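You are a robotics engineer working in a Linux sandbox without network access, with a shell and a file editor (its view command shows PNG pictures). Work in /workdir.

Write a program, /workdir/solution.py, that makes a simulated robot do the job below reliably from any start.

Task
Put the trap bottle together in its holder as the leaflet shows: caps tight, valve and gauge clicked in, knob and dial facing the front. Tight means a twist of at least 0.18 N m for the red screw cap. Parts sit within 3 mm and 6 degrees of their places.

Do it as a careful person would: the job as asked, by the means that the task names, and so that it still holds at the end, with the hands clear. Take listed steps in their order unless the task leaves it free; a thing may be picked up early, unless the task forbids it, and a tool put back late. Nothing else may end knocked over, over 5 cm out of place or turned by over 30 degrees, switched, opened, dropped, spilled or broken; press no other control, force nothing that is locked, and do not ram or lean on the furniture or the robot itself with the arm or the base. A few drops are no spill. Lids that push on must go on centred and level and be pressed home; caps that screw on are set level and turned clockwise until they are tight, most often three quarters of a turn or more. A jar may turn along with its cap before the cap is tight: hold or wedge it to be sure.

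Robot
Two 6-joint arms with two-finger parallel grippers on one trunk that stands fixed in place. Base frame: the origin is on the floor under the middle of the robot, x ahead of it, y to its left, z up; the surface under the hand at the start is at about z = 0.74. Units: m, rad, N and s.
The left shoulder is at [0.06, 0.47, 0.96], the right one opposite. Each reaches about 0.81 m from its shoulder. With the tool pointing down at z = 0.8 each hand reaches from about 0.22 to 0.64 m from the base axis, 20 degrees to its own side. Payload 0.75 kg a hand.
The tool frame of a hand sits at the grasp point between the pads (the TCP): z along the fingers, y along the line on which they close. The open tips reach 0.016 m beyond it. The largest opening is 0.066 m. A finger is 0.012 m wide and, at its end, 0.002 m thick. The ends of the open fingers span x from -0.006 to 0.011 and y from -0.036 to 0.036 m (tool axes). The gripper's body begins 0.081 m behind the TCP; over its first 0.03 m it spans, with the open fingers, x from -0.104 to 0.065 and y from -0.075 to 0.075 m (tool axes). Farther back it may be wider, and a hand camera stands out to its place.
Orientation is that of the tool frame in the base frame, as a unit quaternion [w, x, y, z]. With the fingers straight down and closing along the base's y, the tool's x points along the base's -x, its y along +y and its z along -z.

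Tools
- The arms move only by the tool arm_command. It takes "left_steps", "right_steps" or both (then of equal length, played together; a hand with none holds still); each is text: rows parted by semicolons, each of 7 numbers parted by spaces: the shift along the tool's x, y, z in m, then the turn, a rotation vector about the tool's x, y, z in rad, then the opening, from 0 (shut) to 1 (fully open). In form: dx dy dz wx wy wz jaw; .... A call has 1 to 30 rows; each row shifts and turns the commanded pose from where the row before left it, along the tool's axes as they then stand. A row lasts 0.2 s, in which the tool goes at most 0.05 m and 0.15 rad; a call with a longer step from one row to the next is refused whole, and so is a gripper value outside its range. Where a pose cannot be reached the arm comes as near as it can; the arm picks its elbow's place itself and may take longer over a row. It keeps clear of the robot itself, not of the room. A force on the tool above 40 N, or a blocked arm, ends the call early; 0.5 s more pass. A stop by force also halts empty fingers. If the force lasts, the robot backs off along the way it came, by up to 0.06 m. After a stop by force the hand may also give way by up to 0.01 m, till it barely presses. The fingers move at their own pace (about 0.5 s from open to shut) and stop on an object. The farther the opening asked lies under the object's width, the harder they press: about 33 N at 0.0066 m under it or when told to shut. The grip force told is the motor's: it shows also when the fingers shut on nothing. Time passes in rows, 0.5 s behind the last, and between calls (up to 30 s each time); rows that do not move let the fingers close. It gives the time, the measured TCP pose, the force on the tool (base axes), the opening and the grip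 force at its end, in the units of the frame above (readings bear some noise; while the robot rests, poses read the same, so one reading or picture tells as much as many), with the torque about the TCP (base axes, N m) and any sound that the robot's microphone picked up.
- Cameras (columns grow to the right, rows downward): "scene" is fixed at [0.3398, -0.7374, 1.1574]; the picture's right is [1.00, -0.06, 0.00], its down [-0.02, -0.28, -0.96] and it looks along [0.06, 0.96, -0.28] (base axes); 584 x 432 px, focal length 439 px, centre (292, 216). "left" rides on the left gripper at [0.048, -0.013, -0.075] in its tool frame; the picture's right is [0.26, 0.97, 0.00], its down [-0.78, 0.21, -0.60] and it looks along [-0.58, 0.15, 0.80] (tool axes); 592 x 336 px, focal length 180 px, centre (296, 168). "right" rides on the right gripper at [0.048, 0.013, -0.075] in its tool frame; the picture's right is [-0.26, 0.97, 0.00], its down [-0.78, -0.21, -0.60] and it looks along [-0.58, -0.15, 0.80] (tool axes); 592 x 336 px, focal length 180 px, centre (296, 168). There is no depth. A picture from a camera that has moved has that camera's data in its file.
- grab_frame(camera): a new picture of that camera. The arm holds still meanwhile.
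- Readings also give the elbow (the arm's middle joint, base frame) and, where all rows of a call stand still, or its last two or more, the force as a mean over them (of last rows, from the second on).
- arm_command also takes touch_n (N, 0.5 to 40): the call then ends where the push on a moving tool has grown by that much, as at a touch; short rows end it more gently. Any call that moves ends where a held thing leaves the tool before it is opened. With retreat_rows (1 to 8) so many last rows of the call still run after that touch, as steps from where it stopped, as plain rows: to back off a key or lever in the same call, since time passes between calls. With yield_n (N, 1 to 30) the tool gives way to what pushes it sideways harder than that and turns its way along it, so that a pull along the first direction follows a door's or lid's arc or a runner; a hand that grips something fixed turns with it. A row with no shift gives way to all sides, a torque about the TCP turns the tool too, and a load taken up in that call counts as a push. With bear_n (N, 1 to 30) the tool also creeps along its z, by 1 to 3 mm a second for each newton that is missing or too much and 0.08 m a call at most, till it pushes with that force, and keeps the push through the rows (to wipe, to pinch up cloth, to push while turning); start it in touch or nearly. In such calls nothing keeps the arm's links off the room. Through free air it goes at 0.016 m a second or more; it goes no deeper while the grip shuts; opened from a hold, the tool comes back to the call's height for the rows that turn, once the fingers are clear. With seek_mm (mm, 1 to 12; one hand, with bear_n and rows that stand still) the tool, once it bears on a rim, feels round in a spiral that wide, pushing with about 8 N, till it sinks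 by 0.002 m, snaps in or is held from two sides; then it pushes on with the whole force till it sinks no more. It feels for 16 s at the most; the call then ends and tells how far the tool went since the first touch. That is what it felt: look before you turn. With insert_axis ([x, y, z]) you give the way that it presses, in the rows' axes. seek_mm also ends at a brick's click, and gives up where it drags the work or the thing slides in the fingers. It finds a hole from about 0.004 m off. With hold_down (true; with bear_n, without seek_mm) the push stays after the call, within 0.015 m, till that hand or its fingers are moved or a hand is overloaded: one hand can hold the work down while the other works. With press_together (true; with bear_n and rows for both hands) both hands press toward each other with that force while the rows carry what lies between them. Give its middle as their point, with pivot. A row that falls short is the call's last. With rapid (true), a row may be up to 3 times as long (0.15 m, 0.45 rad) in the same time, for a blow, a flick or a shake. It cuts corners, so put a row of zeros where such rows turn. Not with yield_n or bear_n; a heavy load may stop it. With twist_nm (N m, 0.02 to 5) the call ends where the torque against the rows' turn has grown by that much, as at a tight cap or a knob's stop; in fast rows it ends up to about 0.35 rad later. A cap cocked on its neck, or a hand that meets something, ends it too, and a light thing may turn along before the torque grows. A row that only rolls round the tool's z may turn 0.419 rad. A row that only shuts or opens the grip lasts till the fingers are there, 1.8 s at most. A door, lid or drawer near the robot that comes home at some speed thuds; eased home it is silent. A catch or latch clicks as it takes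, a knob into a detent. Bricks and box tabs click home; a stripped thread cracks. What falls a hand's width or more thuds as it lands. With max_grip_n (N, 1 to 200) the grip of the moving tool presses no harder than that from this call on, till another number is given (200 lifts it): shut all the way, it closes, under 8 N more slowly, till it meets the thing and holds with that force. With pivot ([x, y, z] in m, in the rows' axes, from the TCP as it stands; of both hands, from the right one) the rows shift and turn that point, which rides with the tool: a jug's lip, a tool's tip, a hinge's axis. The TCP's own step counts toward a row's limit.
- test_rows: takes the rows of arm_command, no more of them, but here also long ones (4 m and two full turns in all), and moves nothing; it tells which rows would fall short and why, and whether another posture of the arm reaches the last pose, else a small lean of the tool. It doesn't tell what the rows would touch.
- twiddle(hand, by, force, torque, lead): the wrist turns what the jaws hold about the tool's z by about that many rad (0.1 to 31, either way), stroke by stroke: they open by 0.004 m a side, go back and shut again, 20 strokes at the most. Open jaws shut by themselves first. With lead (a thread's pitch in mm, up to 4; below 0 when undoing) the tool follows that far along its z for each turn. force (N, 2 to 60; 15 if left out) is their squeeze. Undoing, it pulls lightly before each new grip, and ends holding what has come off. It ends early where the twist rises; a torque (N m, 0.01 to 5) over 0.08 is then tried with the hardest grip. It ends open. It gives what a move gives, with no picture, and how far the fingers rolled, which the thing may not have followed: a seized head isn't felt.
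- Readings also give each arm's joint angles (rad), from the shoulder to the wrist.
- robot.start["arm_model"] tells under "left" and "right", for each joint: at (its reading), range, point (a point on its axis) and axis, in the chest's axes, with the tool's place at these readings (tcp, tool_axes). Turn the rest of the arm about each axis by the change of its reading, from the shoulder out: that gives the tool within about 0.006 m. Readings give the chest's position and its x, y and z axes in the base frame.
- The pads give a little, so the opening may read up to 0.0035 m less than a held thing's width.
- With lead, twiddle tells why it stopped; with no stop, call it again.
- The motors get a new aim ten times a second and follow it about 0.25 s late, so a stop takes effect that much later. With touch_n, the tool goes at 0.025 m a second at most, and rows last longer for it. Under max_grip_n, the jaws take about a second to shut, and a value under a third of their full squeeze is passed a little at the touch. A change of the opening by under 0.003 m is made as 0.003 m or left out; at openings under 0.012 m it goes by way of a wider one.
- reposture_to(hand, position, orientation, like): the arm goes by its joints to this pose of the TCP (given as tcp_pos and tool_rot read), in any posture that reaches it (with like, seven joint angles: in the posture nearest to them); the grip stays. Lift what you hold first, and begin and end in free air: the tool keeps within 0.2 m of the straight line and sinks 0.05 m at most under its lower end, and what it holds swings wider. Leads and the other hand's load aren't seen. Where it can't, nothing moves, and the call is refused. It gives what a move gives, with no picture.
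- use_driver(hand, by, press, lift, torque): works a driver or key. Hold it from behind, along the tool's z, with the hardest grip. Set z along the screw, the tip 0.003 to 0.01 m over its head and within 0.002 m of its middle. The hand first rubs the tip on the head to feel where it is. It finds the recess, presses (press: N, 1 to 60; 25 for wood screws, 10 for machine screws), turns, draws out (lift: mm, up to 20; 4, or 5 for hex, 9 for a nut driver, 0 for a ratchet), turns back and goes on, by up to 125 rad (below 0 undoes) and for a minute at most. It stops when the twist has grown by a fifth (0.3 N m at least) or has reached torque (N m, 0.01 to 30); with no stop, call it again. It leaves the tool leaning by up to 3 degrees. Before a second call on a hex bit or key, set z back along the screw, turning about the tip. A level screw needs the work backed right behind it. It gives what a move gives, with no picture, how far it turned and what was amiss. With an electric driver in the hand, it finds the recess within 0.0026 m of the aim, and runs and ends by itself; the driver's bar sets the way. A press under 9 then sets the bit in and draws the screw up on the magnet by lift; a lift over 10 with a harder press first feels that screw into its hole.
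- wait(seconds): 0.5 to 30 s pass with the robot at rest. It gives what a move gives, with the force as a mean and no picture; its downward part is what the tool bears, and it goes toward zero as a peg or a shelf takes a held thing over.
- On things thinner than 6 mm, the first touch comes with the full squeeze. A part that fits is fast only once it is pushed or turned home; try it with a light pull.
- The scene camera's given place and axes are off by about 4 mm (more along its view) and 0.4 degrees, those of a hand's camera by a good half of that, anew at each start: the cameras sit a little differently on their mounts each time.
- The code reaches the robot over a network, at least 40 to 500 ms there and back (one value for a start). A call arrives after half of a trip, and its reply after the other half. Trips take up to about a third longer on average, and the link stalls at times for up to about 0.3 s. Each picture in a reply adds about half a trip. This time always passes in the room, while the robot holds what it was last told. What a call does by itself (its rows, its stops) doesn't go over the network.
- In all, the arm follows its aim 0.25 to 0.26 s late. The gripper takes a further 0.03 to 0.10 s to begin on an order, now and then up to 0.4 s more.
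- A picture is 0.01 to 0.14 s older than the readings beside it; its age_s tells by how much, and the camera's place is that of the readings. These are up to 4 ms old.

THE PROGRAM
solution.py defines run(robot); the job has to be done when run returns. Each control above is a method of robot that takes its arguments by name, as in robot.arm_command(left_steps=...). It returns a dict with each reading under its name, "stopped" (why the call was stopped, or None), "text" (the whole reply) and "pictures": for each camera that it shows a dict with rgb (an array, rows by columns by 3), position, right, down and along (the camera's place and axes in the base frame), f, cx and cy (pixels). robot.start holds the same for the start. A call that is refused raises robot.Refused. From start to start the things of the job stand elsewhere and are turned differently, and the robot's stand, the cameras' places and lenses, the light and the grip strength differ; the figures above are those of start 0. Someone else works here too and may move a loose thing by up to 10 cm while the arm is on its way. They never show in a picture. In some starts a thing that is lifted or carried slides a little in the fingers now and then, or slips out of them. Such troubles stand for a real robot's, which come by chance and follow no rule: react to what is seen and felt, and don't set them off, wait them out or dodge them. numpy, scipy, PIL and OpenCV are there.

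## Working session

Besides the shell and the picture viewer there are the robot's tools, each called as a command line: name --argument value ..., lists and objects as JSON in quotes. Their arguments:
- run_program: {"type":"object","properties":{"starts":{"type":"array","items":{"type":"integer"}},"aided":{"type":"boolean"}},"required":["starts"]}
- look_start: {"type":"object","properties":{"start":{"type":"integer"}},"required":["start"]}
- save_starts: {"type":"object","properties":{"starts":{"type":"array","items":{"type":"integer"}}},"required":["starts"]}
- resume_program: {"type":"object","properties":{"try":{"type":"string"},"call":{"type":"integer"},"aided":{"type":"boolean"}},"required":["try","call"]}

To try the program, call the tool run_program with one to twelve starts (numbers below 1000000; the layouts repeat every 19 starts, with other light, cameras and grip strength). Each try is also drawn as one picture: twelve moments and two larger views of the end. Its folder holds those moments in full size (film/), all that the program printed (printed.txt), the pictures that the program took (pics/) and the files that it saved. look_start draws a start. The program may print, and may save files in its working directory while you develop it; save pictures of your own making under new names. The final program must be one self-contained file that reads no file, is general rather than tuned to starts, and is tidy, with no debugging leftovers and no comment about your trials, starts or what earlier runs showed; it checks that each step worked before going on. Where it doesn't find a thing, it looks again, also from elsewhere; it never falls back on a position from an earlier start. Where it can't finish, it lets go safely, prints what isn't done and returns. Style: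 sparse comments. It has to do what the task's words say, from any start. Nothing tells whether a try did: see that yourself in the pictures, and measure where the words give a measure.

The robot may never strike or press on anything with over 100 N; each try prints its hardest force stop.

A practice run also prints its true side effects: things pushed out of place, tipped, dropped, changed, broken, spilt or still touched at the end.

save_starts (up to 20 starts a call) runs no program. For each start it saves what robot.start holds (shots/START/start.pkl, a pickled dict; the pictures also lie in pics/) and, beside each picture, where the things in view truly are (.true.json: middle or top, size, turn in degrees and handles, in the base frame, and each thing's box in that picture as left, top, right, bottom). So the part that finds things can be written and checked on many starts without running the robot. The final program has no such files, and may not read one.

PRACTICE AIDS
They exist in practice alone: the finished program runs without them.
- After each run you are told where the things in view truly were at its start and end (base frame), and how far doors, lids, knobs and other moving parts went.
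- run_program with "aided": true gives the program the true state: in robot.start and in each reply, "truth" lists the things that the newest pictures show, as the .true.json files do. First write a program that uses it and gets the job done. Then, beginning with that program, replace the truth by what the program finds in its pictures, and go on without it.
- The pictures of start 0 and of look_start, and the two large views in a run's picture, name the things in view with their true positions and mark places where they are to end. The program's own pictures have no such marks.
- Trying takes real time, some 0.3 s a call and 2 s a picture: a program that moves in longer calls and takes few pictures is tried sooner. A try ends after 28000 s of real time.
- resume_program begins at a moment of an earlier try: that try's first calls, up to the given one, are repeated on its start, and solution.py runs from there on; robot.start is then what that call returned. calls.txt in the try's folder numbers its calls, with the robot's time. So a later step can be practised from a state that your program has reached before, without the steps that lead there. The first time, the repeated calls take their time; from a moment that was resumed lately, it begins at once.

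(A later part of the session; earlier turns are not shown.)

```bash
cd /workdir && ls && wc -l src/*.py dev/*.py && cat src/a_kin.py src/b_arm.py
```

```text
dev
pics
runs
shots
solution.py
src
start0
v
  119 src/a_kin.py
  161 src/b_arm.py
  221 src/c_shapes.py
  290 src/d_sight.py
   74 src/e_plan.py
   46 dev/base.py
   39 dev/design.py
   31 dev/dims.py
   63 dev/ex2.py
   20 dev/expl.py
   44 dev/fitk.py
   26 dev/fitk2.py
   64 dev/geo.py
   90 dev/geofit.py
   93 dev/geofit2.py
   19 dev/h0.py
   31 dev/hull.py
   43 dev/kin.py
   10 dev/mont.py
    8 dev/plot.py
    5 dev/pr.py
    6 dev/see.py
   77 dev/sfm.py
   26 dev/sfm2.py
   11 dev/t1.py
   28 dev/t10.py
   14 dev/t11.py
   11 dev/t12.py
   11 dev/t2.py
   11 dev/t3.py
   13 dev/t4.py
    6 dev/t5.py
   11 dev/t6.py
   20 dev/t7.py
   14 dev/t8.py
    6 dev/t9.py
   26 dev/zoom.py
 1788 total
"""Assembles the trap bottle: bottle into holder, tubes, caps, vent valve, gauge."""
import functools
import itertools

import cv2
import numpy as np
from scipy.spatial import ConvexHull
from scipy.spatial.transform import Rotation

PI = np.pi
TABLE = 0.74
UP = np.array([0.0, 0.0, 1.0])
SIDE = {"left": -1.0, "right": 1.0}
inv, norm, rad = np.linalg.inv, np.linalg.norm, np.radians


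class Failed(Exception):
    """A step did not work."""


# ---------------------------------------------------------------- poses

def turn(axis, angle):
    angle = np.asarray(angle, float)
    i, j = (axis + 1) % 3, (axis + 2) % 3
    M = np.zeros(angle.shape + (4, 4))
    M[..., 3, 3] = M[..., axis, axis] = 1
    M[..., i, i] = M[..., j, j] = np.cos(angle)
    M[..., j, i] = np.sin(angle)
    M[..., i, j] = -np.sin(angle)
    return M


def shift(x=0.0, y=0.0, z=0.0):
    x, y, z = np.broadcast_arrays(x, y, z)
    M = np.tile(np.eye(4), x.shape + (1, 1))
    M[..., 0, 3], M[..., 1, 3], M[..., 2, 3] = x, y, z
    return M


def twist(v):
    M = shift(*v[:3])
    M[:3, :3] = Rotation.from_rotvec(v[3:]).as_matrix()
    return M


def untwist(M):
    return np.r_[M[:3, 3], Rotation.from_matrix(M[:3, :3]).as_rotvec()]


def apply(M, points):
    return points @ M[:3, :3].T + M[:3, 3]


def standing(x, y, yaw=0.0, z=TABLE):
    return shift(x, y, z) @ turn(2, yaw)


def raised(M, height):
    return shift(z=height) @ M


def yaw_of(M):
    return np.arctan2(M[1, 0] - M[0, 1], M[0, 0] + M[1, 1])


def lean_of(M):
    return np.arccos(np.clip(M[2, 2], -1, 1))


def wrap(angle):
    return (angle + PI) % (2 * PI) - PI


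def hand_pose(point, heading, lean, roll=0.0):
    """Fingers at a point, leaning from straight down toward a heading; roll 0 has the camera behind."""
    return shift(*point) @ turn(2, heading) @ turn(1, PI - np.asarray(lean)) @ turn(2, roll)


# ---------------------------------------------------------------- arm geometry

UPPER, ELBOW_OFFSET, FORE, WRIST = 0.3, 0.05955, 0.3, 0.2
Q_LOW = np.array([-2.9, -1.7, 0.2, -2.9, 0.3, -2.92])
Q_HIGH = np.array([2.9, 1.15, 3.0, 2.9, 2.1, 2.92])


def links(q):
    """Joint frames from the shoulder out, then the tool."""
    a = turn(2, q[..., 0])
    b = a @ turn(1, q[..., 1])
    c = b @ shift(ELBOW_OFFSET, 0, UPPER) @ turn(1, q[..., 2])
    d = c @ shift(z=FORE) @ turn(2, q[..., 3])
    e = d @ turn(1, q[..., 4])
    return a, b, c, d, e, e @ turn(2, q[..., 5]) @ shift(z=WRIST)


def forward(q):
    return links(q)[5]


def jacobian(q):
    frames = links(q)
    axes = np.array([F[:3, k] for F, k in zip(frames, (2, 1, 1, 2, 1, 2))])
    arms = frames[5][:3, 3] - np.array([F[:3, 3] for F in frames])
    return np.vstack([np.cross(axes, arms).T, axes.T])


def inverse(M):
    """Joint angles for tool poses in the shoulder's frame, and the reach left over."""
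    w = M[..., :3, 3] - WRIST * M[..., :3, 2]
    r, d = np.hypot(w[..., 0], w[..., 1]), norm(w, axis=-1)
    a, skew = np.hypot(UPPER, ELBOW_OFFSET), np.arctan2(ELBOW_OFFSET, UPPER)
    bend = np.arccos(np.clip((d * d - a * a - FORE ** 2) / (2 * a * FORE), -1, 1))
    q0 = np.arctan2(w[..., 1], w[..., 0])
    q1 = np.arctan2(r, w[..., 2]) - np.arctan2(FORE * np.sin(bend), a + FORE * np.cos(bend)) - skew
    W = turn(1, -q1 - bend - skew) @ turn(2, -q0) @ M
    q = [q0, q1, bend + skew, np.arctan2(W[..., 1, 2], W[..., 0, 2]),
         np.arccos(np.clip(W[..., 2, 2], -1, 1)), np.arctan2(W[..., 2, 1], -W[..., 2, 0])]
    return np.stack(q, -1), a + FORE - d


# ---------------------------------------------------------------- arm control

OPENING = 0.066
PLAY = np.array([4.0, 14.5, 9.5, 3.5, 3.5, 4.5]) * 1e-3
STIFFNESS = np.array([75.0, 260.0, 230.0, 64.0, 100.0, 22.0])
SAG = np.array([0.0, -24.0, -8.0, 0.0, -3.0, 0.0]) * 1e-3
# Uncertainty of an arm's mounting, its joint zeros and its camera's mounting.
ARM_SIGMA = np.r_[[0.004] * 3, 0.005, 0.005, 1e-4, [0.008] * 3, 0.03, 0.05, 0.05, [0.002] * 3, [0.004] * 3]


def quaternion_pose(position, wxyz):
    M = shift(*position)
    M[:3, :3] = Rotation.from_quat(np.roll(wxyz, -1)).as_matrix()
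    return M


def camera_pose(picture):
    u, _, v = np.linalg.svd(np.stack([picture[k] for k in ("right", "down", "along")], 1))
    M = shift(*picture["position"])
    M[:3, :3] = u @ v
    return M


class Arm:
    """Moves the true fingertips: joint readings are corrected by the calibration, aims by friction and sag."""

    def __init__(self, robot, hand):
        self.robot, self.hand = robot, hand
        model = robot.start["arm_model"][hand]
        self.shoulder = shift(model["point"][1][0], model["point"][1][1], round(robot.start["chest position"][2], 2))
        tool = shift(*np.add(model["tcp"], robot.start["chest position"]))
        tool[:3, :3] = Rotation.from_matrix(np.transpose(model["tool_axes"])).as_matrix()
        self.mount = inv(tool) @ camera_pose(robot.start["pictures"][hand])
        self.errors = np.zeros(18)
        self.read(robot.start)
        self.jaw = OPENING
        self.sag = SAG.copy()
        self.aim = self.q + SAG

    def read(self, reply):
        h, s = self.hand, SIDE[self.hand]
        q = np.array(reply[h + "_joint angles"])[[0, 1, 3, 4, 5, 6]] * [s, 1, 1, s, 1, s]
        seen = inv(self.shoulder) @ quaternion_pose(reply[h + "_tcp_pos"], reply[h + "_tool_rot"])
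        now = forward(q)
        miss = np.r_[seen[:3, 3] - now[:3, 3], untwist(seen @ inv(now))[3:]]
        weight = np.array([6.0, 6.0, 6.0, 1.0, 1.0, 1.0])
        J = jacobian(q) * weight[:, None]
        self.q = q + np.linalg.solve(J.T @ J + np.eye(6), J.T @ (miss * weight))
        self.gap = reply[h + "_finger_gap"]
        self.force = np.array(reply.get(h + "_mean force", reply[h + "_contact_force"]))
        self.torque = np.array(reply[h + "_ft_torque"])
        self.reply = reply

    def tool_at(self, q, errors=None):
        e = self.errors if errors is None else errors
        return self.shoulder @ twist(e[:6]) @ forward(q + e[6:12])

    def eye(self, errors=None):
        """The camera in the tool's frame."""
        return twist((self.errors if errors is None else errors)[12:]) @ self.mount

    @property
    def pose(self):
        return self.tool_at(self.q)

    def solve(self, poses):
        q, reach = inverse(inv(self.shoulder @ twist(self.errors[:6])) @ poses)
        return q - self.errors[6:12], reach

    def margin(self, poses):
        """Positive where poses are within reach and joint limits; 1 where they are comfortable."""
        q, reach = self.solve(poses)
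        limits = np.minimum(q - Q_LOW, Q_HIGH - q).min(-1)
        return np.minimum(np.minimum((reach - 0.012) / 0.025, limits / 0.25), 1)

    def send(self, aims, **options):
        jaw = " %.4f" % (self.jaw / OPENING)
        chain = [self.aim]
        for aim in aims:
            v = untwist(inv(forward(chain[-1])) @ forward(aim))
            chain += list(np.linspace(chain[-1], aim, int(max(norm(v[:3]) / 0.045, norm(v[3:]) / 0.135)) + 2)[1:])
        for k in range(0, len(chain) - 1, 30):
            poses = forward(np.array(chain[k:k + 31]))
            rows = ";".join(" ".join("%.6f" % v for v in untwist(M)) + jaw for M in inv(poses[:-1]) @ poses[1:])
            self.read(self.robot.arm_command(**{self.hand + "_steps": rows}, **options))
            self.aim = self.q + self.sag if self.reply["stopped"] else chain[k:k + 31][-1]
            if self.reply["stopped"]:
                break
        return self.reply["stopped"]

    def track(self, path, speed=0.12, free=True, **options):
        """Follows a path of joint angles; returns why it was stopped, if it was."""
        path = np.vstack([self.q, path])
        poses = forward(path)
        steps = np.array([untwist(M) for M in inv(poses[:-1]) @ poses[1:]])
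        cost = np.max([norm(steps[:, :3], axis=1) / (0.2 * speed), norm(steps[:, 3:], axis=1) / min(0.095, speed),
                       np.abs(np.diff(path, axis=0)).max(1) / 0.2], 0)
        clock = np.r_[0, np.cumsum(cost + 1e-6)]
        ticks = np.linspace(0, clock[-1], int(np.ceil(clock[-1])) + 1)
        q = np.stack([np.interp(ticks, clock, joint) for joint in path.T], 1)
        way = np.sign(np.diff(q, axis=0)) * (np.ptp(path, axis=0) > 0.0007)
        aims = q[1:] + self.sag + PLAY * way
        if np.abs(aims[0] - self.aim).max() > 0.02 and clock[-1] > 1:
            aims = np.vstack([q[0] + self.sag + PLAY * way[0], aims])
        if self.send(aims, **options):
            return self.reply["stopped"]
        if free:
            lag = self.aim - self.q
            moved = np.abs(q[-1] - q[max(-3, -len(q))]) > 0.003
            self.sag += 0.5 * moved * (lag - PLAY * way[-1] - self.sag)
            self.sag = np.clip(self.sag, lag - 1.2 * PLAY, lag + 1.2 * PLAY)
        return None

    def follow(self, poses, speed=0.12, free=True, **options):
        q, reach = self.solve(np.asarray(poses))
        if reach.min() < 0.002 or np.abs(np.diff(np.vstack([self.q, q]), axis=0)).max() > 1.0:
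            raise Failed("the %s arm cannot follow its path" % self.hand)
        return self.track(q, speed, free, **options)

    def line(self, goal, speed=0.1, free=True, **options):
        start = self.pose
        v = untwist(inv(start) @ goal)
        n = int(norm(v[:3]) / 0.005 + norm(v[3:]) / 0.1) + 1
        return self.follow([start @ twist(v * k / n) for k in range(1, n + 1)], speed, free, **options)

    def settle(self, goal, tolerance=0.0008, point=None, slack_z=2.0, tries=8):
        """Nudges the arm till a point that rides with the tool is in place; returns how far off it is left."""
        point = np.zeros(3) if point is None else point
        for k in range(tries + 1):
            now = self.pose
            miss = (apply(goal, point) - apply(now, point)) / [1, 1, slack_z]
            off = max(norm(miss), 0.06 * norm(untwist(inv(now) @ goal)[3:]))
            if off < tolerance or k == tries:
                return off
            self.follow([goal])

    def press(self, goal, force, point, rows=3):
        """Holds the line of a goal pose while a point that rides with the tool pushes straight down."""
        q = self.solve(raised(goal, (apply(self.pose, point) - apply(goal, point))[2]))[0]
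        J = jacobian(q)
        way = np.linalg.lstsq(J, -np.r_[UP, 0, 0, 0], rcond=None)[0]
        load = J.T @ np.r_[-UP, np.cross(goal[:3, :3] @ point, -UP)] * force
        aim = q + self.sag + PLAY * np.clip(way, -1, 1) * np.clip(force / 4, -1, 1) + load / STIFFNESS
        return self.send(np.linspace(self.aim, aim, rows + 1)[1:])

    def grip(self, opening, **options):
        self.jaw = float(np.clip(opening, 0, OPENING))
        self.send(self.aim[None], **options)

    def reposture(self, goal):
        q = self.solve(goal)[0]
        self.sag = SAG.copy()
        aim = q + SAG
        M, s = self.shoulder @ forward(aim), SIDE[self.hand]
        like = np.insert(aim * [s, 1, 1, s, 1, s], 2, 0.0)
        wxyz = np.roll(Rotation.from_matrix(M[:3, :3]).as_quat(), 1)
        self.read(self.robot.reposture_to(hand=self.hand, position=M[:3, 3].tolist(), orientation=wxyz.tolist(),
                                          like=like.tolist()))
        self.aim = aim
```

```bash
cd /workdir && cat src/c_shapes.py
```

```text
# ---------------------------------------------------------------- shapes

SAME = np.eye(4)
FORWARD = turn(1, PI / 2)
SKIN = 0.0003


def strokes(ends, spacing=0.003):
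    """Points along straight edges, and the stretch of edge that each stands for."""
    points, steps = [], []
    for a, b in np.asarray(ends, float):
        n = int(np.clip(norm(b - a) / spacing, 2, 24))
        points.append(a + (b - a) * ((np.arange(n) + 0.5) / n)[:, None])
        steps.append(np.tile((b - a) / n, (n, 1)))
    return np.vstack(points), np.vstack(steps)


def circle(r, z, spacing=0.003):
    n = int(np.clip(2 * PI * r / spacing, 16, 90))
    a = (np.arange(n) + 0.5) * 2 * PI / n
    x, y = r * np.cos(a), r * np.sin(a)
    return np.stack([x, y, 0 * a + z], 1), np.stack([-y, x, 0 * a], 1) * 2 * PI / n


class Round:
    """A cylinder along its frame's z. Edges: t(op), b(ottom), s(ides), h(ole at the top), f(oot of the hole)."""

    def __init__(self, r, z0, z1, shows="tbs", hole=0.0, at=SAME, colour=None):
        self.r, self.z0, self.z1, self.shows, self.hole, self.at, self.colour = r, z0, z1, shows, hole, at, colour
        self.back = inv(at)
        rims = {"t": (r, z1), "b": (r, z0), "h": (hole, z1), "f": (hole, z0)}
        self.rims = [circle(*rims[k]) for k in shows if k in rims]
        spacing = max(0.006, r / 5)
        rings = [circle(r, z, spacing)[0] for z in np.linspace(z0, z1, min(int((z1 - z0) / spacing) + 3, 14))]
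        rings += [circle((r + hole) / 2, z, spacing)[0] for z in (z0, z1)]
        self.skin = apply(at, np.vstack(rings))

    def edges(self, eye):
        found = list(self.rims)
        e = apply(self.back, eye)
        if "s" in self.shows and np.hypot(*e[:2]) > 1.05 * self.r:
            a = np.arctan2(e[1], e[0]) + np.arccos(self.r / np.hypot(*e[:2])) * np.array([-1, 1])
            found.append(strokes([[(x, y, self.z0), (x, y, self.z1)]
                                  for x, y in zip(self.r * np.cos(a), self.r * np.sin(a))]))
        return [(apply(self.at, p), s @ self.at[:3, :3].T) for p, s in found]

    def hides(self, points, eye):
        p = apply(self.back, points)
        d = apply(self.back, eye) - p + 1e-9
        ends = (np.array([[self.z0 + SKIN], [self.z1 - SKIN]]) - p[:, 2]) / d[:, 2]
        lo, hi = np.maximum(ends.min(0), 0), np.minimum(ends.max(0), 1)
        a, b, c = (d[:, :2] ** 2).sum(1), (p[:, :2] * d[:, :2]).sum(1), (p[:, :2] ** 2).sum(1)

        def within(r):
            half = np.sqrt(np.maximum(b * b - a * (c - r * r), 0))
            return np.maximum(np.minimum(hi, (half - b) / a) - np.maximum(lo, (-half - b) / a), 0)

        return within(self.r - SKIN) - (within(self.hole + SKIN) if self.hole else 0) > 1e-4

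    def distance(self, points):
        p = apply(self.back, points)
        r = np.hypot(p[..., 0], p[..., 1])
        side = np.maximum(r - self.r, self.hole - r) if self.hole else r - self.r
        end = np.maximum(p[..., 2] - self.z1, self.z0 - p[..., 2])
        return np.where(np.minimum(side, end) > 0, np.hypot(side, end), np.maximum(side, end))


class Notched(Round):
    """A ring with a slot at its front and a bevel inside its top."""

    def __init__(self, r, height, hole, half, colour):
        super().__init__(r, 0, height, "tbs", hole, colour=colour)
        self.half = half
        self.rims = [(p[~self.in_slot(p)], s[~self.in_slot(p)]) for p, s in self.rims + [circle(hole, height - 0.0026)]]
        inner, outer = np.sqrt(hole ** 2 - half ** 2), np.sqrt(r ** 2 - half ** 2)
        for y in (-half, half):
            corners = [(inner, y, FLOOR), (inner, y, height - 0.002), (outer, y, height), (outer, y, FLOOR)]
            self.rims.append(strokes(list(zip(corners, corners[1:])), 0.002))
        self.skin = self.skin[~self.in_slot(self.skin)]

    def in_slot(self, p):
        return (p[:, 0] > 0) & (np.abs(p[:, 1]) < self.half) & (p[:, 2] > FLOOR)


class Block:
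    """The hull of rectangles (z, x0, x1, y0, y1) stacked along z."""

    def __init__(self, *sections, colour=None):
        self.colour = colour
        rings = np.array([[(x0, y0, z), (x1, y0, z), (x1, y1, z), (x0, y1, z)] for z, x0, x1, y0, y1 in sections])
        self.planes = np.unique(ConvexHull(rings.reshape(-1, 3)).equations.round(6), axis=0)
        ends = [(ring[k - 1], ring[k]) for ring in rings for k in range(4)]
        ends += [(a[k], b[k]) for a, b in zip(rings, rings[1:]) for k in range(4)]
        self.lines = strokes(ends)
        self.skin = np.vstack([strokes(ends, 0.008)[0], rings.reshape(-1, 3)])

    def edges(self, eye):
        return [self.lines]

    def hides(self, points, eye):
        p = points @ self.planes[:, :3].T + self.planes[:, 3] + SKIN
        e = self.planes[:, :3] @ eye + self.planes[:, 3] + SKIN
        t = p / (p - e + 1e-12)
        return np.where(p > 0, np.where(e > 0, 2, t), 0).max(1) < np.where((p <= 0) & (e > 0), t, 1).min(1)

    def distance(self, points):
        return (points @ self.planes[:, :3].T + self.planes[:, 3]).max(-1)


class Dome(Block):
    """Milky glass turned from a profile of (radius, height); only its outline shows."""

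    def __init__(self, *profile):
        self.colour = "glass"
        a = np.arange(96) * 2 * PI / 96
        self.rings = np.array([np.stack([r * np.cos(a), r * np.sin(a), 0 * a + z], 1) for r, z in profile])
        self.planes = np.unique(ConvexHull(self.rings[:, ::4].reshape(-1, 3)).equations.round(6), axis=0)
        self.skin = np.vstack([*self.rings[:, ::3], *np.linspace(self.rings[1, ::3], self.rings[2, ::3], 6)[1:-1]])

    def edges(self, eye):
        points = self.rings.reshape(-1, 3)
        rays = (points - eye) @ np.linalg.svd((points.mean(0) - eye)[None])[2].T
        loop = points[cv2.convexHull((rays[:, 1:] / rays[:, :1]).astype(np.float32), returnPoints=False).ravel()]
        loop = np.vstack([loop, loop[0]])
        way = np.r_[0, np.cumsum(norm(np.diff(loop, axis=0), axis=1))]
        loop = np.stack([np.interp(np.linspace(0, way[-1], 130), way, c) for c in loop.T], 1)
        return [((loop[1:] + loop[:-1]) / 2, np.diff(loop, axis=0))]


def box(x0, x1, y0, y1, z0, z1, colour=None):
    return Block((z0, x0, x1, y0, y1), (z1, x0, x1, y0, y1), colour=colour)


class Body:
    """Shapes that move as one."""

    def __init__(self, *shapes):
        self.shapes = shapes
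        self.skin = np.vstack([s.skin for s in shapes])
        self.middle = (self.skin.min(0) + self.skin.max(0)) / 2
        self.radius = norm(self.skin - self.middle, axis=1).max()

    def edges(self, eye):
        found = [(p, s, np.full(len(p), shape.colour == "glass")) for shape in self.shapes for p, s in shape.edges(eye)]
        return [np.concatenate(column) for column in zip(*found)]

    def hides(self, points, eye):
        d = points - eye
        t = np.clip(d @ (self.middle - eye) / (d * d).sum(1), 0, 1)
        hidden = norm(eye + d * t[:, None] - self.middle, axis=1) < self.radius
        if hidden.any():
            hidden[hidden] = np.any([s.hides(points[hidden], eye) for s in self.shapes], 0)
        return hidden

    def distance(self, points):
        return np.min([s.distance(points) for s in self.shapes], 0)


# ---------------------------------------------------------------- the parts; x is each one's front

NECK_Y, NECK_TOP, MIDDLE_TOP, FLOOR = 0.0375, 0.140, 0.116, 0.006
VALVE_TOP, STAND_TOP, BLOCK_TOP = 0.050, 0.132, 0.026

HOLDER = Body(Notched(0.0648, 0.035, 0.0578, 0.012, "blue"), Round(0.0578, 0, FLOOR, "t", colour="blue"),
              *[box(-0.0124, 0.0124, y - 0.011, y + 0.011, 0, 0.002, "blue") for y in (-0.0749, 0.0749)],
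              *[Round(0.0045, 0.002, 0.0045, "t", at=shift(y=y)) for y in (-0.0755, 0.0755)])
BOTTLE = Body(Dome((0.0545, 0), (0.0557, 0.002), (0.0557, 0.068), (0.0547, 0.0755), (0.0516, 0.0825),
                   (0.0467, 0.0885), (0.0404, 0.0931), (0.0329, 0.096), (0.025, 0.097)),
              Round(0.0135, 0.098, MIDDLE_TOP, "ts", colour="glass"),
              *[Round(0.012, 0.092, NECK_TOP, "ts", at=shift(y=y), colour="glass") for y in (-NECK_Y, NECK_Y)],
              Round(0.0114, 0.069, 0.083, at=shift(z=0.019) @ FORWARD, colour="black"))
STAND = Body(box(-0.0348, 0.0348, -0.055, 0.055, 0, 0.0066), box(-0.0178, 0.0178, -0.0548, 0.0548, 0.1222, STAND_TOP - 0.0003),
             *[Round(0.0038, 0.0066, 0.122, "s", at=shift(y=y)) for y in (-0.048, 0.048)])
BLOCK = Body(box(-0.025, 0.025, -0.065, 0.065, 0, BLOCK_TOP))
CAP = Body(Round(0.0167, 0.0006, 0.0188, "tbsh", 0.0067, colour="red"))
VALVE = Body(Round(0.0118, 0, VALVE_TOP, "tbsh", 0.0047, colour="black"), Round(0.009, -0.017, 0, "bs"),
             Round(0.0088, 0.0178, 0.028, at=shift(z=0.0114) @ FORWARD, colour="yellow"))
GAUGE = Body(Round(0.0239, -0.0104, 0.0102, at=shift(z=0.033) @ FORWARD), Round(0.0077, 0, 0.009, "s"),
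             Round(0.0039, -0.011, 0, "bs"))


def tube(length, colour):
    return Body(Round(0.0115, 0, 0.002, "t", colour=colour), Round(0.0057, 0.002, 0.037, "s", colour=colour),
                Round(0.005, 0.037, 0.040, "th", 0.003, colour=colour), Round(0.007, -0.005, 0, "s", colour=colour),
                Round(0.0039, -length, -0.008, "bs", colour=colour))


LONG_TUBE, SHORT_TUBE = tube(0.118, "white"), tube(0.032, "blue")


@functools.lru_cache(None)
def hand_body(hand, gap_mm, fingers_only=False):
    g, y = gap_mm / 2000, 0.013 * SIDE[hand]
    fingers = [Block(*[(z, x0, x1, s * g, s * (g + thick)) for z, x0, x1, thick in
                       ((0.016, -0.006, 0.007, 0.002), (-0.05, -0.03, 0.03, 0.027), (-0.078, -0.023, 0.023, 0.031))])
               for s in (-1, 1)]
    if fingers_only:
        return Body(*fingers)
    return Body(*fingers, box(-0.025, 0.025, -0.075, 0.075, -0.104, -0.077),
                box(0.02, 0.066, y - 0.012, y + 0.012, -0.1, -0.076), box(-0.125, -0.038, -0.025, 0.025, -0.14, -0.098),
                box(-0.038, 0.02, -0.028, 0.028, -0.14, -0.104), Round(0.037, -0.25, -0.14))


class Thing:
    """A body that stands by itself, sits in another thing or is held by an arm."""

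    def __init__(self, name, body, parent=None, local=None):
        self.name, self.body, self.parent, self.local = name, body, parent, local

    @property
    def pose(self):
        return self.local if self.parent is None else self.parent.pose @ self.local

    def lineage(self):
        return [self] + (self.parent.lineage() if isinstance(self.parent, Thing) else [self.parent])

    def attach(self, parent):
        self.local = self.pose if parent is None else inv(parent.pose) @ self.pose
        self.parent = parent
```

```bash
cd /workdir && cat src/d_sight.py
```

```text
# ---------------------------------------------------------------- pictures

BLUR, GAMMA, FAINT = 0.6, 1.8, 0.04
VIEW_SIGMA = np.array([0.0004] * 3 + [0.002] * 3)


def sample(image, pixels):
    flat = np.clip(pixels - 0.5, -100, 2000).astype(np.float32).reshape(-1, 2)
    rows = np.resize(flat, (len(flat) // 1000 + 1, 1000, 2))
    values = cv2.remap(image, rows, None, cv2.INTER_LINEAR).reshape((-1,) + image.shape[2:])
    return values[:len(flat)].reshape(pixels.shape[:-1] + image.shape[2:])


def grid(span, step):
    ticks = np.arange(-int(span / step), int(span / step) + 1) * step
    return np.stack(np.meshgrid(ticks, ticks), -1).reshape(-1, 2)


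def ramp(x, low, high):
    return np.clip((x - low) / (high - low), 0, 1)


def grain_of(image):
    """The direction of edges, by doubled angles, nearly regardless of their contrast."""
    dy, dx = np.gradient(image, axis=(0, 1))
    grain = np.stack([(dx * dx - dy * dy).sum(2), 2 * (dx * dy).sum(2)], -1)
    power = norm(grain, axis=2)
    return grain / (0.5 * power + 0.5 * cv2.dilate(power, np.ones((3, 3))) + FAINT ** 2)[..., None]


class View:
    """A hand camera's picture and where the hands were."""

    def __init__(self, arm, picture, arms):
        self.arm, self.f, self.centre = arm, picture["f"], np.array([picture["cx"], picture["cy"]])
        self.hands = {a: (a.q, a.gap) for a in arms}
        self.hands[arm] = inverse(inv(arm.shoulder) @ camera_pose(picture) @ inv(arm.mount))[0], arm.gap
        self.slip = SAME
        self.update()
        rgb = picture["rgb"].astype(np.float32)
        grey = rgb[(rgb.min(2) > 70) & (rgb.max(2) < 235) & (np.ptp(rgb, axis=2) < 0.3 * rgb.max(2))]
        rgb /= np.median(grey, 0) if len(grey) > 500 else 150
        self.light = cv2.GaussianBlur(rgb ** GAMMA, (0, 0), BLUR)
        rgb = cv2.GaussianBlur(rgb, (0, 0), BLUR)
        self.size = np.array(rgb.shape[1::-1])
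        self.image = np.log(rgb + 0.25).astype(np.float32)
        self.grain = grain_of(self.image)
        r, g, b = np.moveaxis(np.log(rgb + 0.08), 2, 0)
        self.masks = {"blue": ramp(b - np.maximum(r, g), 0.12, 0.3),
                      "red": ramp(r - g, 0.25, 0.5) * ramp(b - g, -0.3, -0.15),
                      "yellow": ramp(g - b, 0.3, 0.6) * ramp(g - r, -0.4, -0.28) * ramp(r - g, -0.1, 0.0),
                      "black": ramp(rgb.max(2), 0.62, 0.42), "white": ramp(rgb.min(2), 0.5, 0.9)}
        self.masks = {k: m.astype(np.float32) for k, m in self.masks.items()}

    def mounted(self, errors=None):
        return self.arm.tool_at(self.hands[self.arm][0], errors) @ self.arm.eye(errors)

    def update(self):
        self.camera = self.mounted() @ self.slip
        self.eye = self.camera[:3, 3]

    def pose(self, thing):
        """Where a thing was when the picture was taken."""
        if thing.parent is None:
            return thing.local
        if isinstance(thing.parent, Thing):
            return self.pose(thing.parent) @ thing.local
        return thing.parent.tool_at(self.hands[thing.parent][0]) @ thing.local

    def project(self, points):
        p = (points - self.eye) @ self.camera[:3, :3]
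        return p[..., :2] / np.maximum(p[..., 2:], 1e-3) * self.f + self.centre

    def shows(self, points, things=()):
        pixels = self.project(points)
        seen = ((pixels > 3) & (pixels < self.size - 3)).all(1)
        bodies = [(hand_body(a.hand, round(gap * 1000) + 1, a is self.arm), a.tool_at(q)) for a, (q, gap) in self.hands.items()]
        for body, M in bodies + [(t.body, self.pose(t)) for t in things]:
            if seen.any():
                seen[seen] = ~body.hides(apply(inv(M), points[seen]), apply(inv(M), self.eye))
        return seen

    def outline(self, thing, things):
        """A thing's visible edges: points, their pixels, normals and lengths in the picture, and which are glass."""
        M = self.pose(thing)
        points, steps, glass = thing.body.edges(apply(inv(M), self.eye))
        points, steps = apply(M, points), steps @ M[:3, :3].T
        seen = self.shows(points, things)
        points, pixels = points[seen], self.project(points[seen])
        along = (self.project(points + 0.01 * steps[seen]) - pixels) * 100
        length = norm(along, axis=1) + 1e-9
        return points, pixels, along[:, ::-1] * [-1, 1] / length[:, None], np.minimum(length, 4), glass[seen]

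    def edge_near(self, pixels, normals, reach):
        """Offset and contrast of the best edge within reach of each pixel, along its normal."""
        s = np.arange(-np.ceil(2 * reach) - 2, np.ceil(2 * reach) + 3) / 2
        profile = sample(self.light, pixels[:, None] + normals[:, None] * s[:, None])
        profile /= 2.1 * profile.mean((1, 2), keepdims=True) + 0.15
        g, s = norm(profile[:, 2:] - profile[:, :-2], axis=-1), s[2:-2]
        peaks = np.minimum(g[:, 1:-1], 0.3) * ((g[:, 1:-1] >= g[:, 2:]) & (g[:, 1:-1] > g[:, :-2]))
        i, k = np.arange(len(g)), (np.sqrt(peaks) * np.exp(-(s / reach) ** 2)).argmax(1)
        a, b, c = g[i, k], g[i, k + 1], g[i, k + 2]
        return s[k] + np.clip(0.25 * (a - c) / np.minimum(a - 2 * b + c, -1e-6), -0.25, 0.25), peaks[i, k]

    def support(self, pixels, normals, length):
        """How much of the edges' length runs along the picture's grain, for one or many placings."""
        x, y = normals.T
        grain = sample(self.grain, pixels)
        return grain[..., 0] @ (length * (x * x - y * y)) + grain[..., 1] @ (length * 2 * x * y)

    def match(self, thing, things, reach):
        """Finds a thing's edges, first as a whole within reach, then one by one."""
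        points, pixels, normals, length, glass = self.outline(thing, things)
        moves = grid(reach, 0.7)
        move = moves[(self.support(pixels + moves[:, None], normals, length)
                      * (1 - 0.2 * (moves ** 2).sum(1) / (reach + 0.1) ** 2)).argmax()]
        offset, contrast = self.edge_near(pixels + move, normals, 1.5 + 0.15 * reach)
        offset += normals @ move
        weight = length * np.where(glass, 0.5 * ramp(contrast, 0.02, 0.07), ramp(contrast, 0.03, 0.15))
        return points, normals, offset, weight


# ---------------------------------------------------------------- fitting

def adjoint(M):
    A = np.kron(np.eye(2), M[:3, :3])
    A[:3, 3:] = np.cross(M[:3, 3], M[:3, :3].T).T
    return A


def flat(position, angle):
    """Freedom to slide and turn on a level surface."""
    return np.array([position, position, 1e-5, 1e-5, 1e-5, angle])


def fit(views, things, loose, reaches, calibrate=(), match=View.match, others=None):
    """Moves the loose things, and the errors of the arms to calibrate, till the models lie on the pictures' edges."""
    sigmas = {**loose, **{a: ARM_SIGMA for a in calibrate}, **{v: VIEW_SIGMA for v in views}}
    ends = np.cumsum([len(s) for s in sigmas.values()])
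    slots = {key: slice(end - len(s), end) for (key, s), end in zip(sigmas.items(), ends)}
    prior = 1 / np.concatenate(list(sigmas.values())) ** 2
    first = {t: t.local for t in loose}
    for reach in reaches:
        blocks = []
        for view in views:
            base = np.zeros((6, len(prior)))
            base[:, slots[view]] = -adjoint(view.camera)
            if view.arm in calibrate:
                back = inv(view.mounted())
                base[:, slots[view.arm]] = -1e6 * np.transpose(
                    [untwist(view.mounted(view.arm.errors + d) @ back) for d in np.eye(18) * 1e-6])
            for thing in things:
                points, normals, offset, weight = match(view, thing, others or things, reach)
                if weight.sum() > 1:
                    B = base.copy()
                    for t in set(thing.lineage()) & set(loose):
                        B[:, slots[t]] = adjoint(view.pose(t))
                    p = (points - view.eye) @ view.camera[:3, :3]
                    g = np.c_[normals, -(normals * p[:, :2]).sum(1) / p[:, 2]] * view.f / p[:, 2:] @ view.camera[:3, :3].T
                    blocks.append((np.c_[g, np.cross(points, g)], B, offset, weight))
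        now = np.concatenate([untwist(inv(first[t]) @ t.local) for t in loose] + [a.errors for a in calibrate]
                             + [untwist(v.slip) for v in views])
        step = np.zeros(len(prior))
        noise = 0.5 + 0.1 * reach
        for scale in np.geomspace(2 * reach + 1, noise, 7):
            H, pull = np.diag(prior), -prior * now
            for G, B, offset, weight in blocks:
                w = weight / (1 + ((G @ (B @ step) - offset) / scale) ** 2) ** 2 / (2 * noise) ** 2
                H, pull = H + B.T @ (G.T * w @ G) @ B, pull + B.T @ (G.T @ (w * offset))
            step = np.linalg.solve(H, pull)
        for t in loose:
            t.local = t.local @ twist(step[slots[t]])
        for arm in calibrate:
            arm.errors = arm.errors + step[slots[arm]]
        for view in views:
            view.slip = view.slip @ twist(step[slots[view]])
            view.update()
    spread = np.sqrt(np.diag(inv(H)))
    return {key: spread[slot] for key, slot in slots.items()}


def agreement(views, thing, things):
    """The share of a thing's visible edges that the pictures bear out, and their length in pixels."""
    good = total = 1e-9
    for view in views:
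        points, pixels, normals, length, glass = view.outline(thing, things)
        good += view.support(pixels, normals, length)
        total += length.sum()
    return good / total, total


def votes(views, colour, points, things=()):
    """The share of the views that show a colour at each point."""
    hits, counts = np.zeros(len(points)), np.full(len(points), 0.7)
    for view in views:
        seen = view.shows(points, things)
        hits[seen] += sample(view.masks[colour], view.project(points[seen]))
        counts += seen
    return hits / counts


def peaks(views, colour, height, size, count, things=()):
    """The likeliest places on the bench for a coloured patch of some size."""
    step = max(size / 5, 0.003)
    x, y = np.meshgrid(np.arange(0.22, 0.72, step), np.arange(-0.42, 0.56, step))
    points = np.stack([x.ravel(), y.ravel(), np.full(x.size, TABLE + height)], 1)
    share = cv2.GaussianBlur(votes(views, colour, points, things).reshape(x.shape), (0, 0), 0.4 * size / step).ravel()
    found = []
    while len(found) < count and share.max() > 0.1:
        found.append(points[share.argmax()])
        share[norm(points - found[-1], axis=1) < max(1.6 * size, 0.025)] = 0
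    return found


def match_blue(view, thing, things, reach):
    """Where a blue thing lies in a picture as a whole, even if that is far from where it is expected."""
    points = apply(thing.pose, thing.body.skin[::4])
    pixels, shifts = view.project(points), grid(reach, reach / 20)
    share = sample(view.masks["blue"], pixels + shifts[:, None]).mean(1) * np.exp(-(shifts ** 2).sum(1) / (3 * reach) ** 2)
    best = shifts[share > share.max() - 0.01].mean(0)
    weight = 5 * ramp(share.max(), 0.4, 0.8) * ramp(view.shows(points).mean(), 0.6, 0.95)
    return np.tile(points.mean(0), (2, 1)), np.eye(2), best, np.full(2, weight)


CELL = 0.002
BENCH_X, BENCH_Y = np.meshgrid(np.arange(0.2, 0.74, CELL), np.arange(-0.44, 0.58, CELL))


def plan(views, height):
    """The pictures' grain laid on a level plane; edges at that height add up."""
    points = np.stack([BENCH_X, BENCH_Y, 0 * BENCH_X + TABLE + height], -1)
    total, count = 0, 1.5
    for view in views:
        coarse = points[::4, ::4]
        seen = view.shows(coarse.reshape(-1, 3)) & (norm(coarse - view.eye, axis=2) < 0.5).ravel()
        seen = cv2.resize(cv2.erode(seen.reshape(coarse.shape[:2]).astype(np.float32), None), points.shape[1::-1])[..., None]
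        total, count = total + seen * grain_of(sample(view.image, view.project(points))), count + seen
    return cv2.GaussianBlur(total / count, (0, 0), 0.7)


def places(views, family, rest, heights, yaws):
    """The likeliest poses on the bench for a thing, with what sits in it, that rests in a given way."""
    edges = []
    for thing in family:
        M = rest @ inv(family[0].pose) @ thing.pose
        for side in (-1, 1):
            points, steps, _ = thing.body.edges(apply(inv(M), np.array([0.001, 0.001, side])))
            edges.append(np.c_[apply(M, points), steps @ M[:3, :3].T])
    edges = np.vstack(edges)
    layers = [(plan(views, h), edges[np.abs(edges[:, 2] - h) < 0.0035]) for h in heights]
    scores = np.zeros((len(yaws),) + BENCH_X.shape)
    for score, yaw in zip(scores, yaws):
        for grain, layer in layers:
            points, steps = apply(turn(2, yaw), layer[:, :3]), apply(turn(2, yaw), layer[:, 3:])
            length, angle = norm(steps[:, :2], axis=1), 2 * np.arctan2(steps[:, 1], steps[:, 0])
            cells = np.round(points[:, :2] / CELL).astype(int)
            half = np.abs(cells).max()
            for k, part in enumerate((np.cos(angle), np.sin(angle))):
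                kernel = np.zeros((2 * half + 1, 2 * half + 1), np.float32)
                np.add.at(kernel, (cells[:, 1] + half, cells[:, 0] + half), -part * length / length.sum())
                score += cv2.filter2D(grain[..., k], -1, kernel, borderType=cv2.BORDER_CONSTANT)
    best = scores.max(0)
    while best.max() > 0.08:
        at = np.unravel_index(best.argmax(), best.shape)
        yield standing(BENCH_X[at], BENCH_Y[at], yaws[scores[:, at[0], at[1]].argmax()]) @ rest
        best[np.hypot(BENCH_X - BENCH_X[at], BENCH_Y - BENCH_Y[at]) < 0.02] = 0


def colour_share(views, family, things):
    """How much of the coloured surface that should show has its colour."""
    good, total = 1.0, 2.0
    for view, thing in itertools.product(views, family):
        for shape in thing.body.shapes:
            if shape.colour in view.masks:
                points = apply(view.pose(thing), 0.8 * shape.skin + 0.2 * shape.skin.mean(0))
                points = points[view.shows(apply(view.pose(thing), shape.skin), things)]
                good, total = good + sample(view.masks[shape.colour], view.project(points)).sum(), total + len(points)
    return good / total


def likeness(views, family, things):
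    shares, lengths = np.transpose([agreement(views, t, things) for t in family])
    return shares @ lengths / (lengths.sum() + 15) * (0.4 + 0.6 * colour_share(views, family, things))


def best_views(views, thing, count):
    points = apply(thing.pose, thing.body.skin[::7])
    return sorted(views, key=lambda v: -v.shows(points).mean() ** 2 / norm(v.eye - points.mean(0)))[:count]
```

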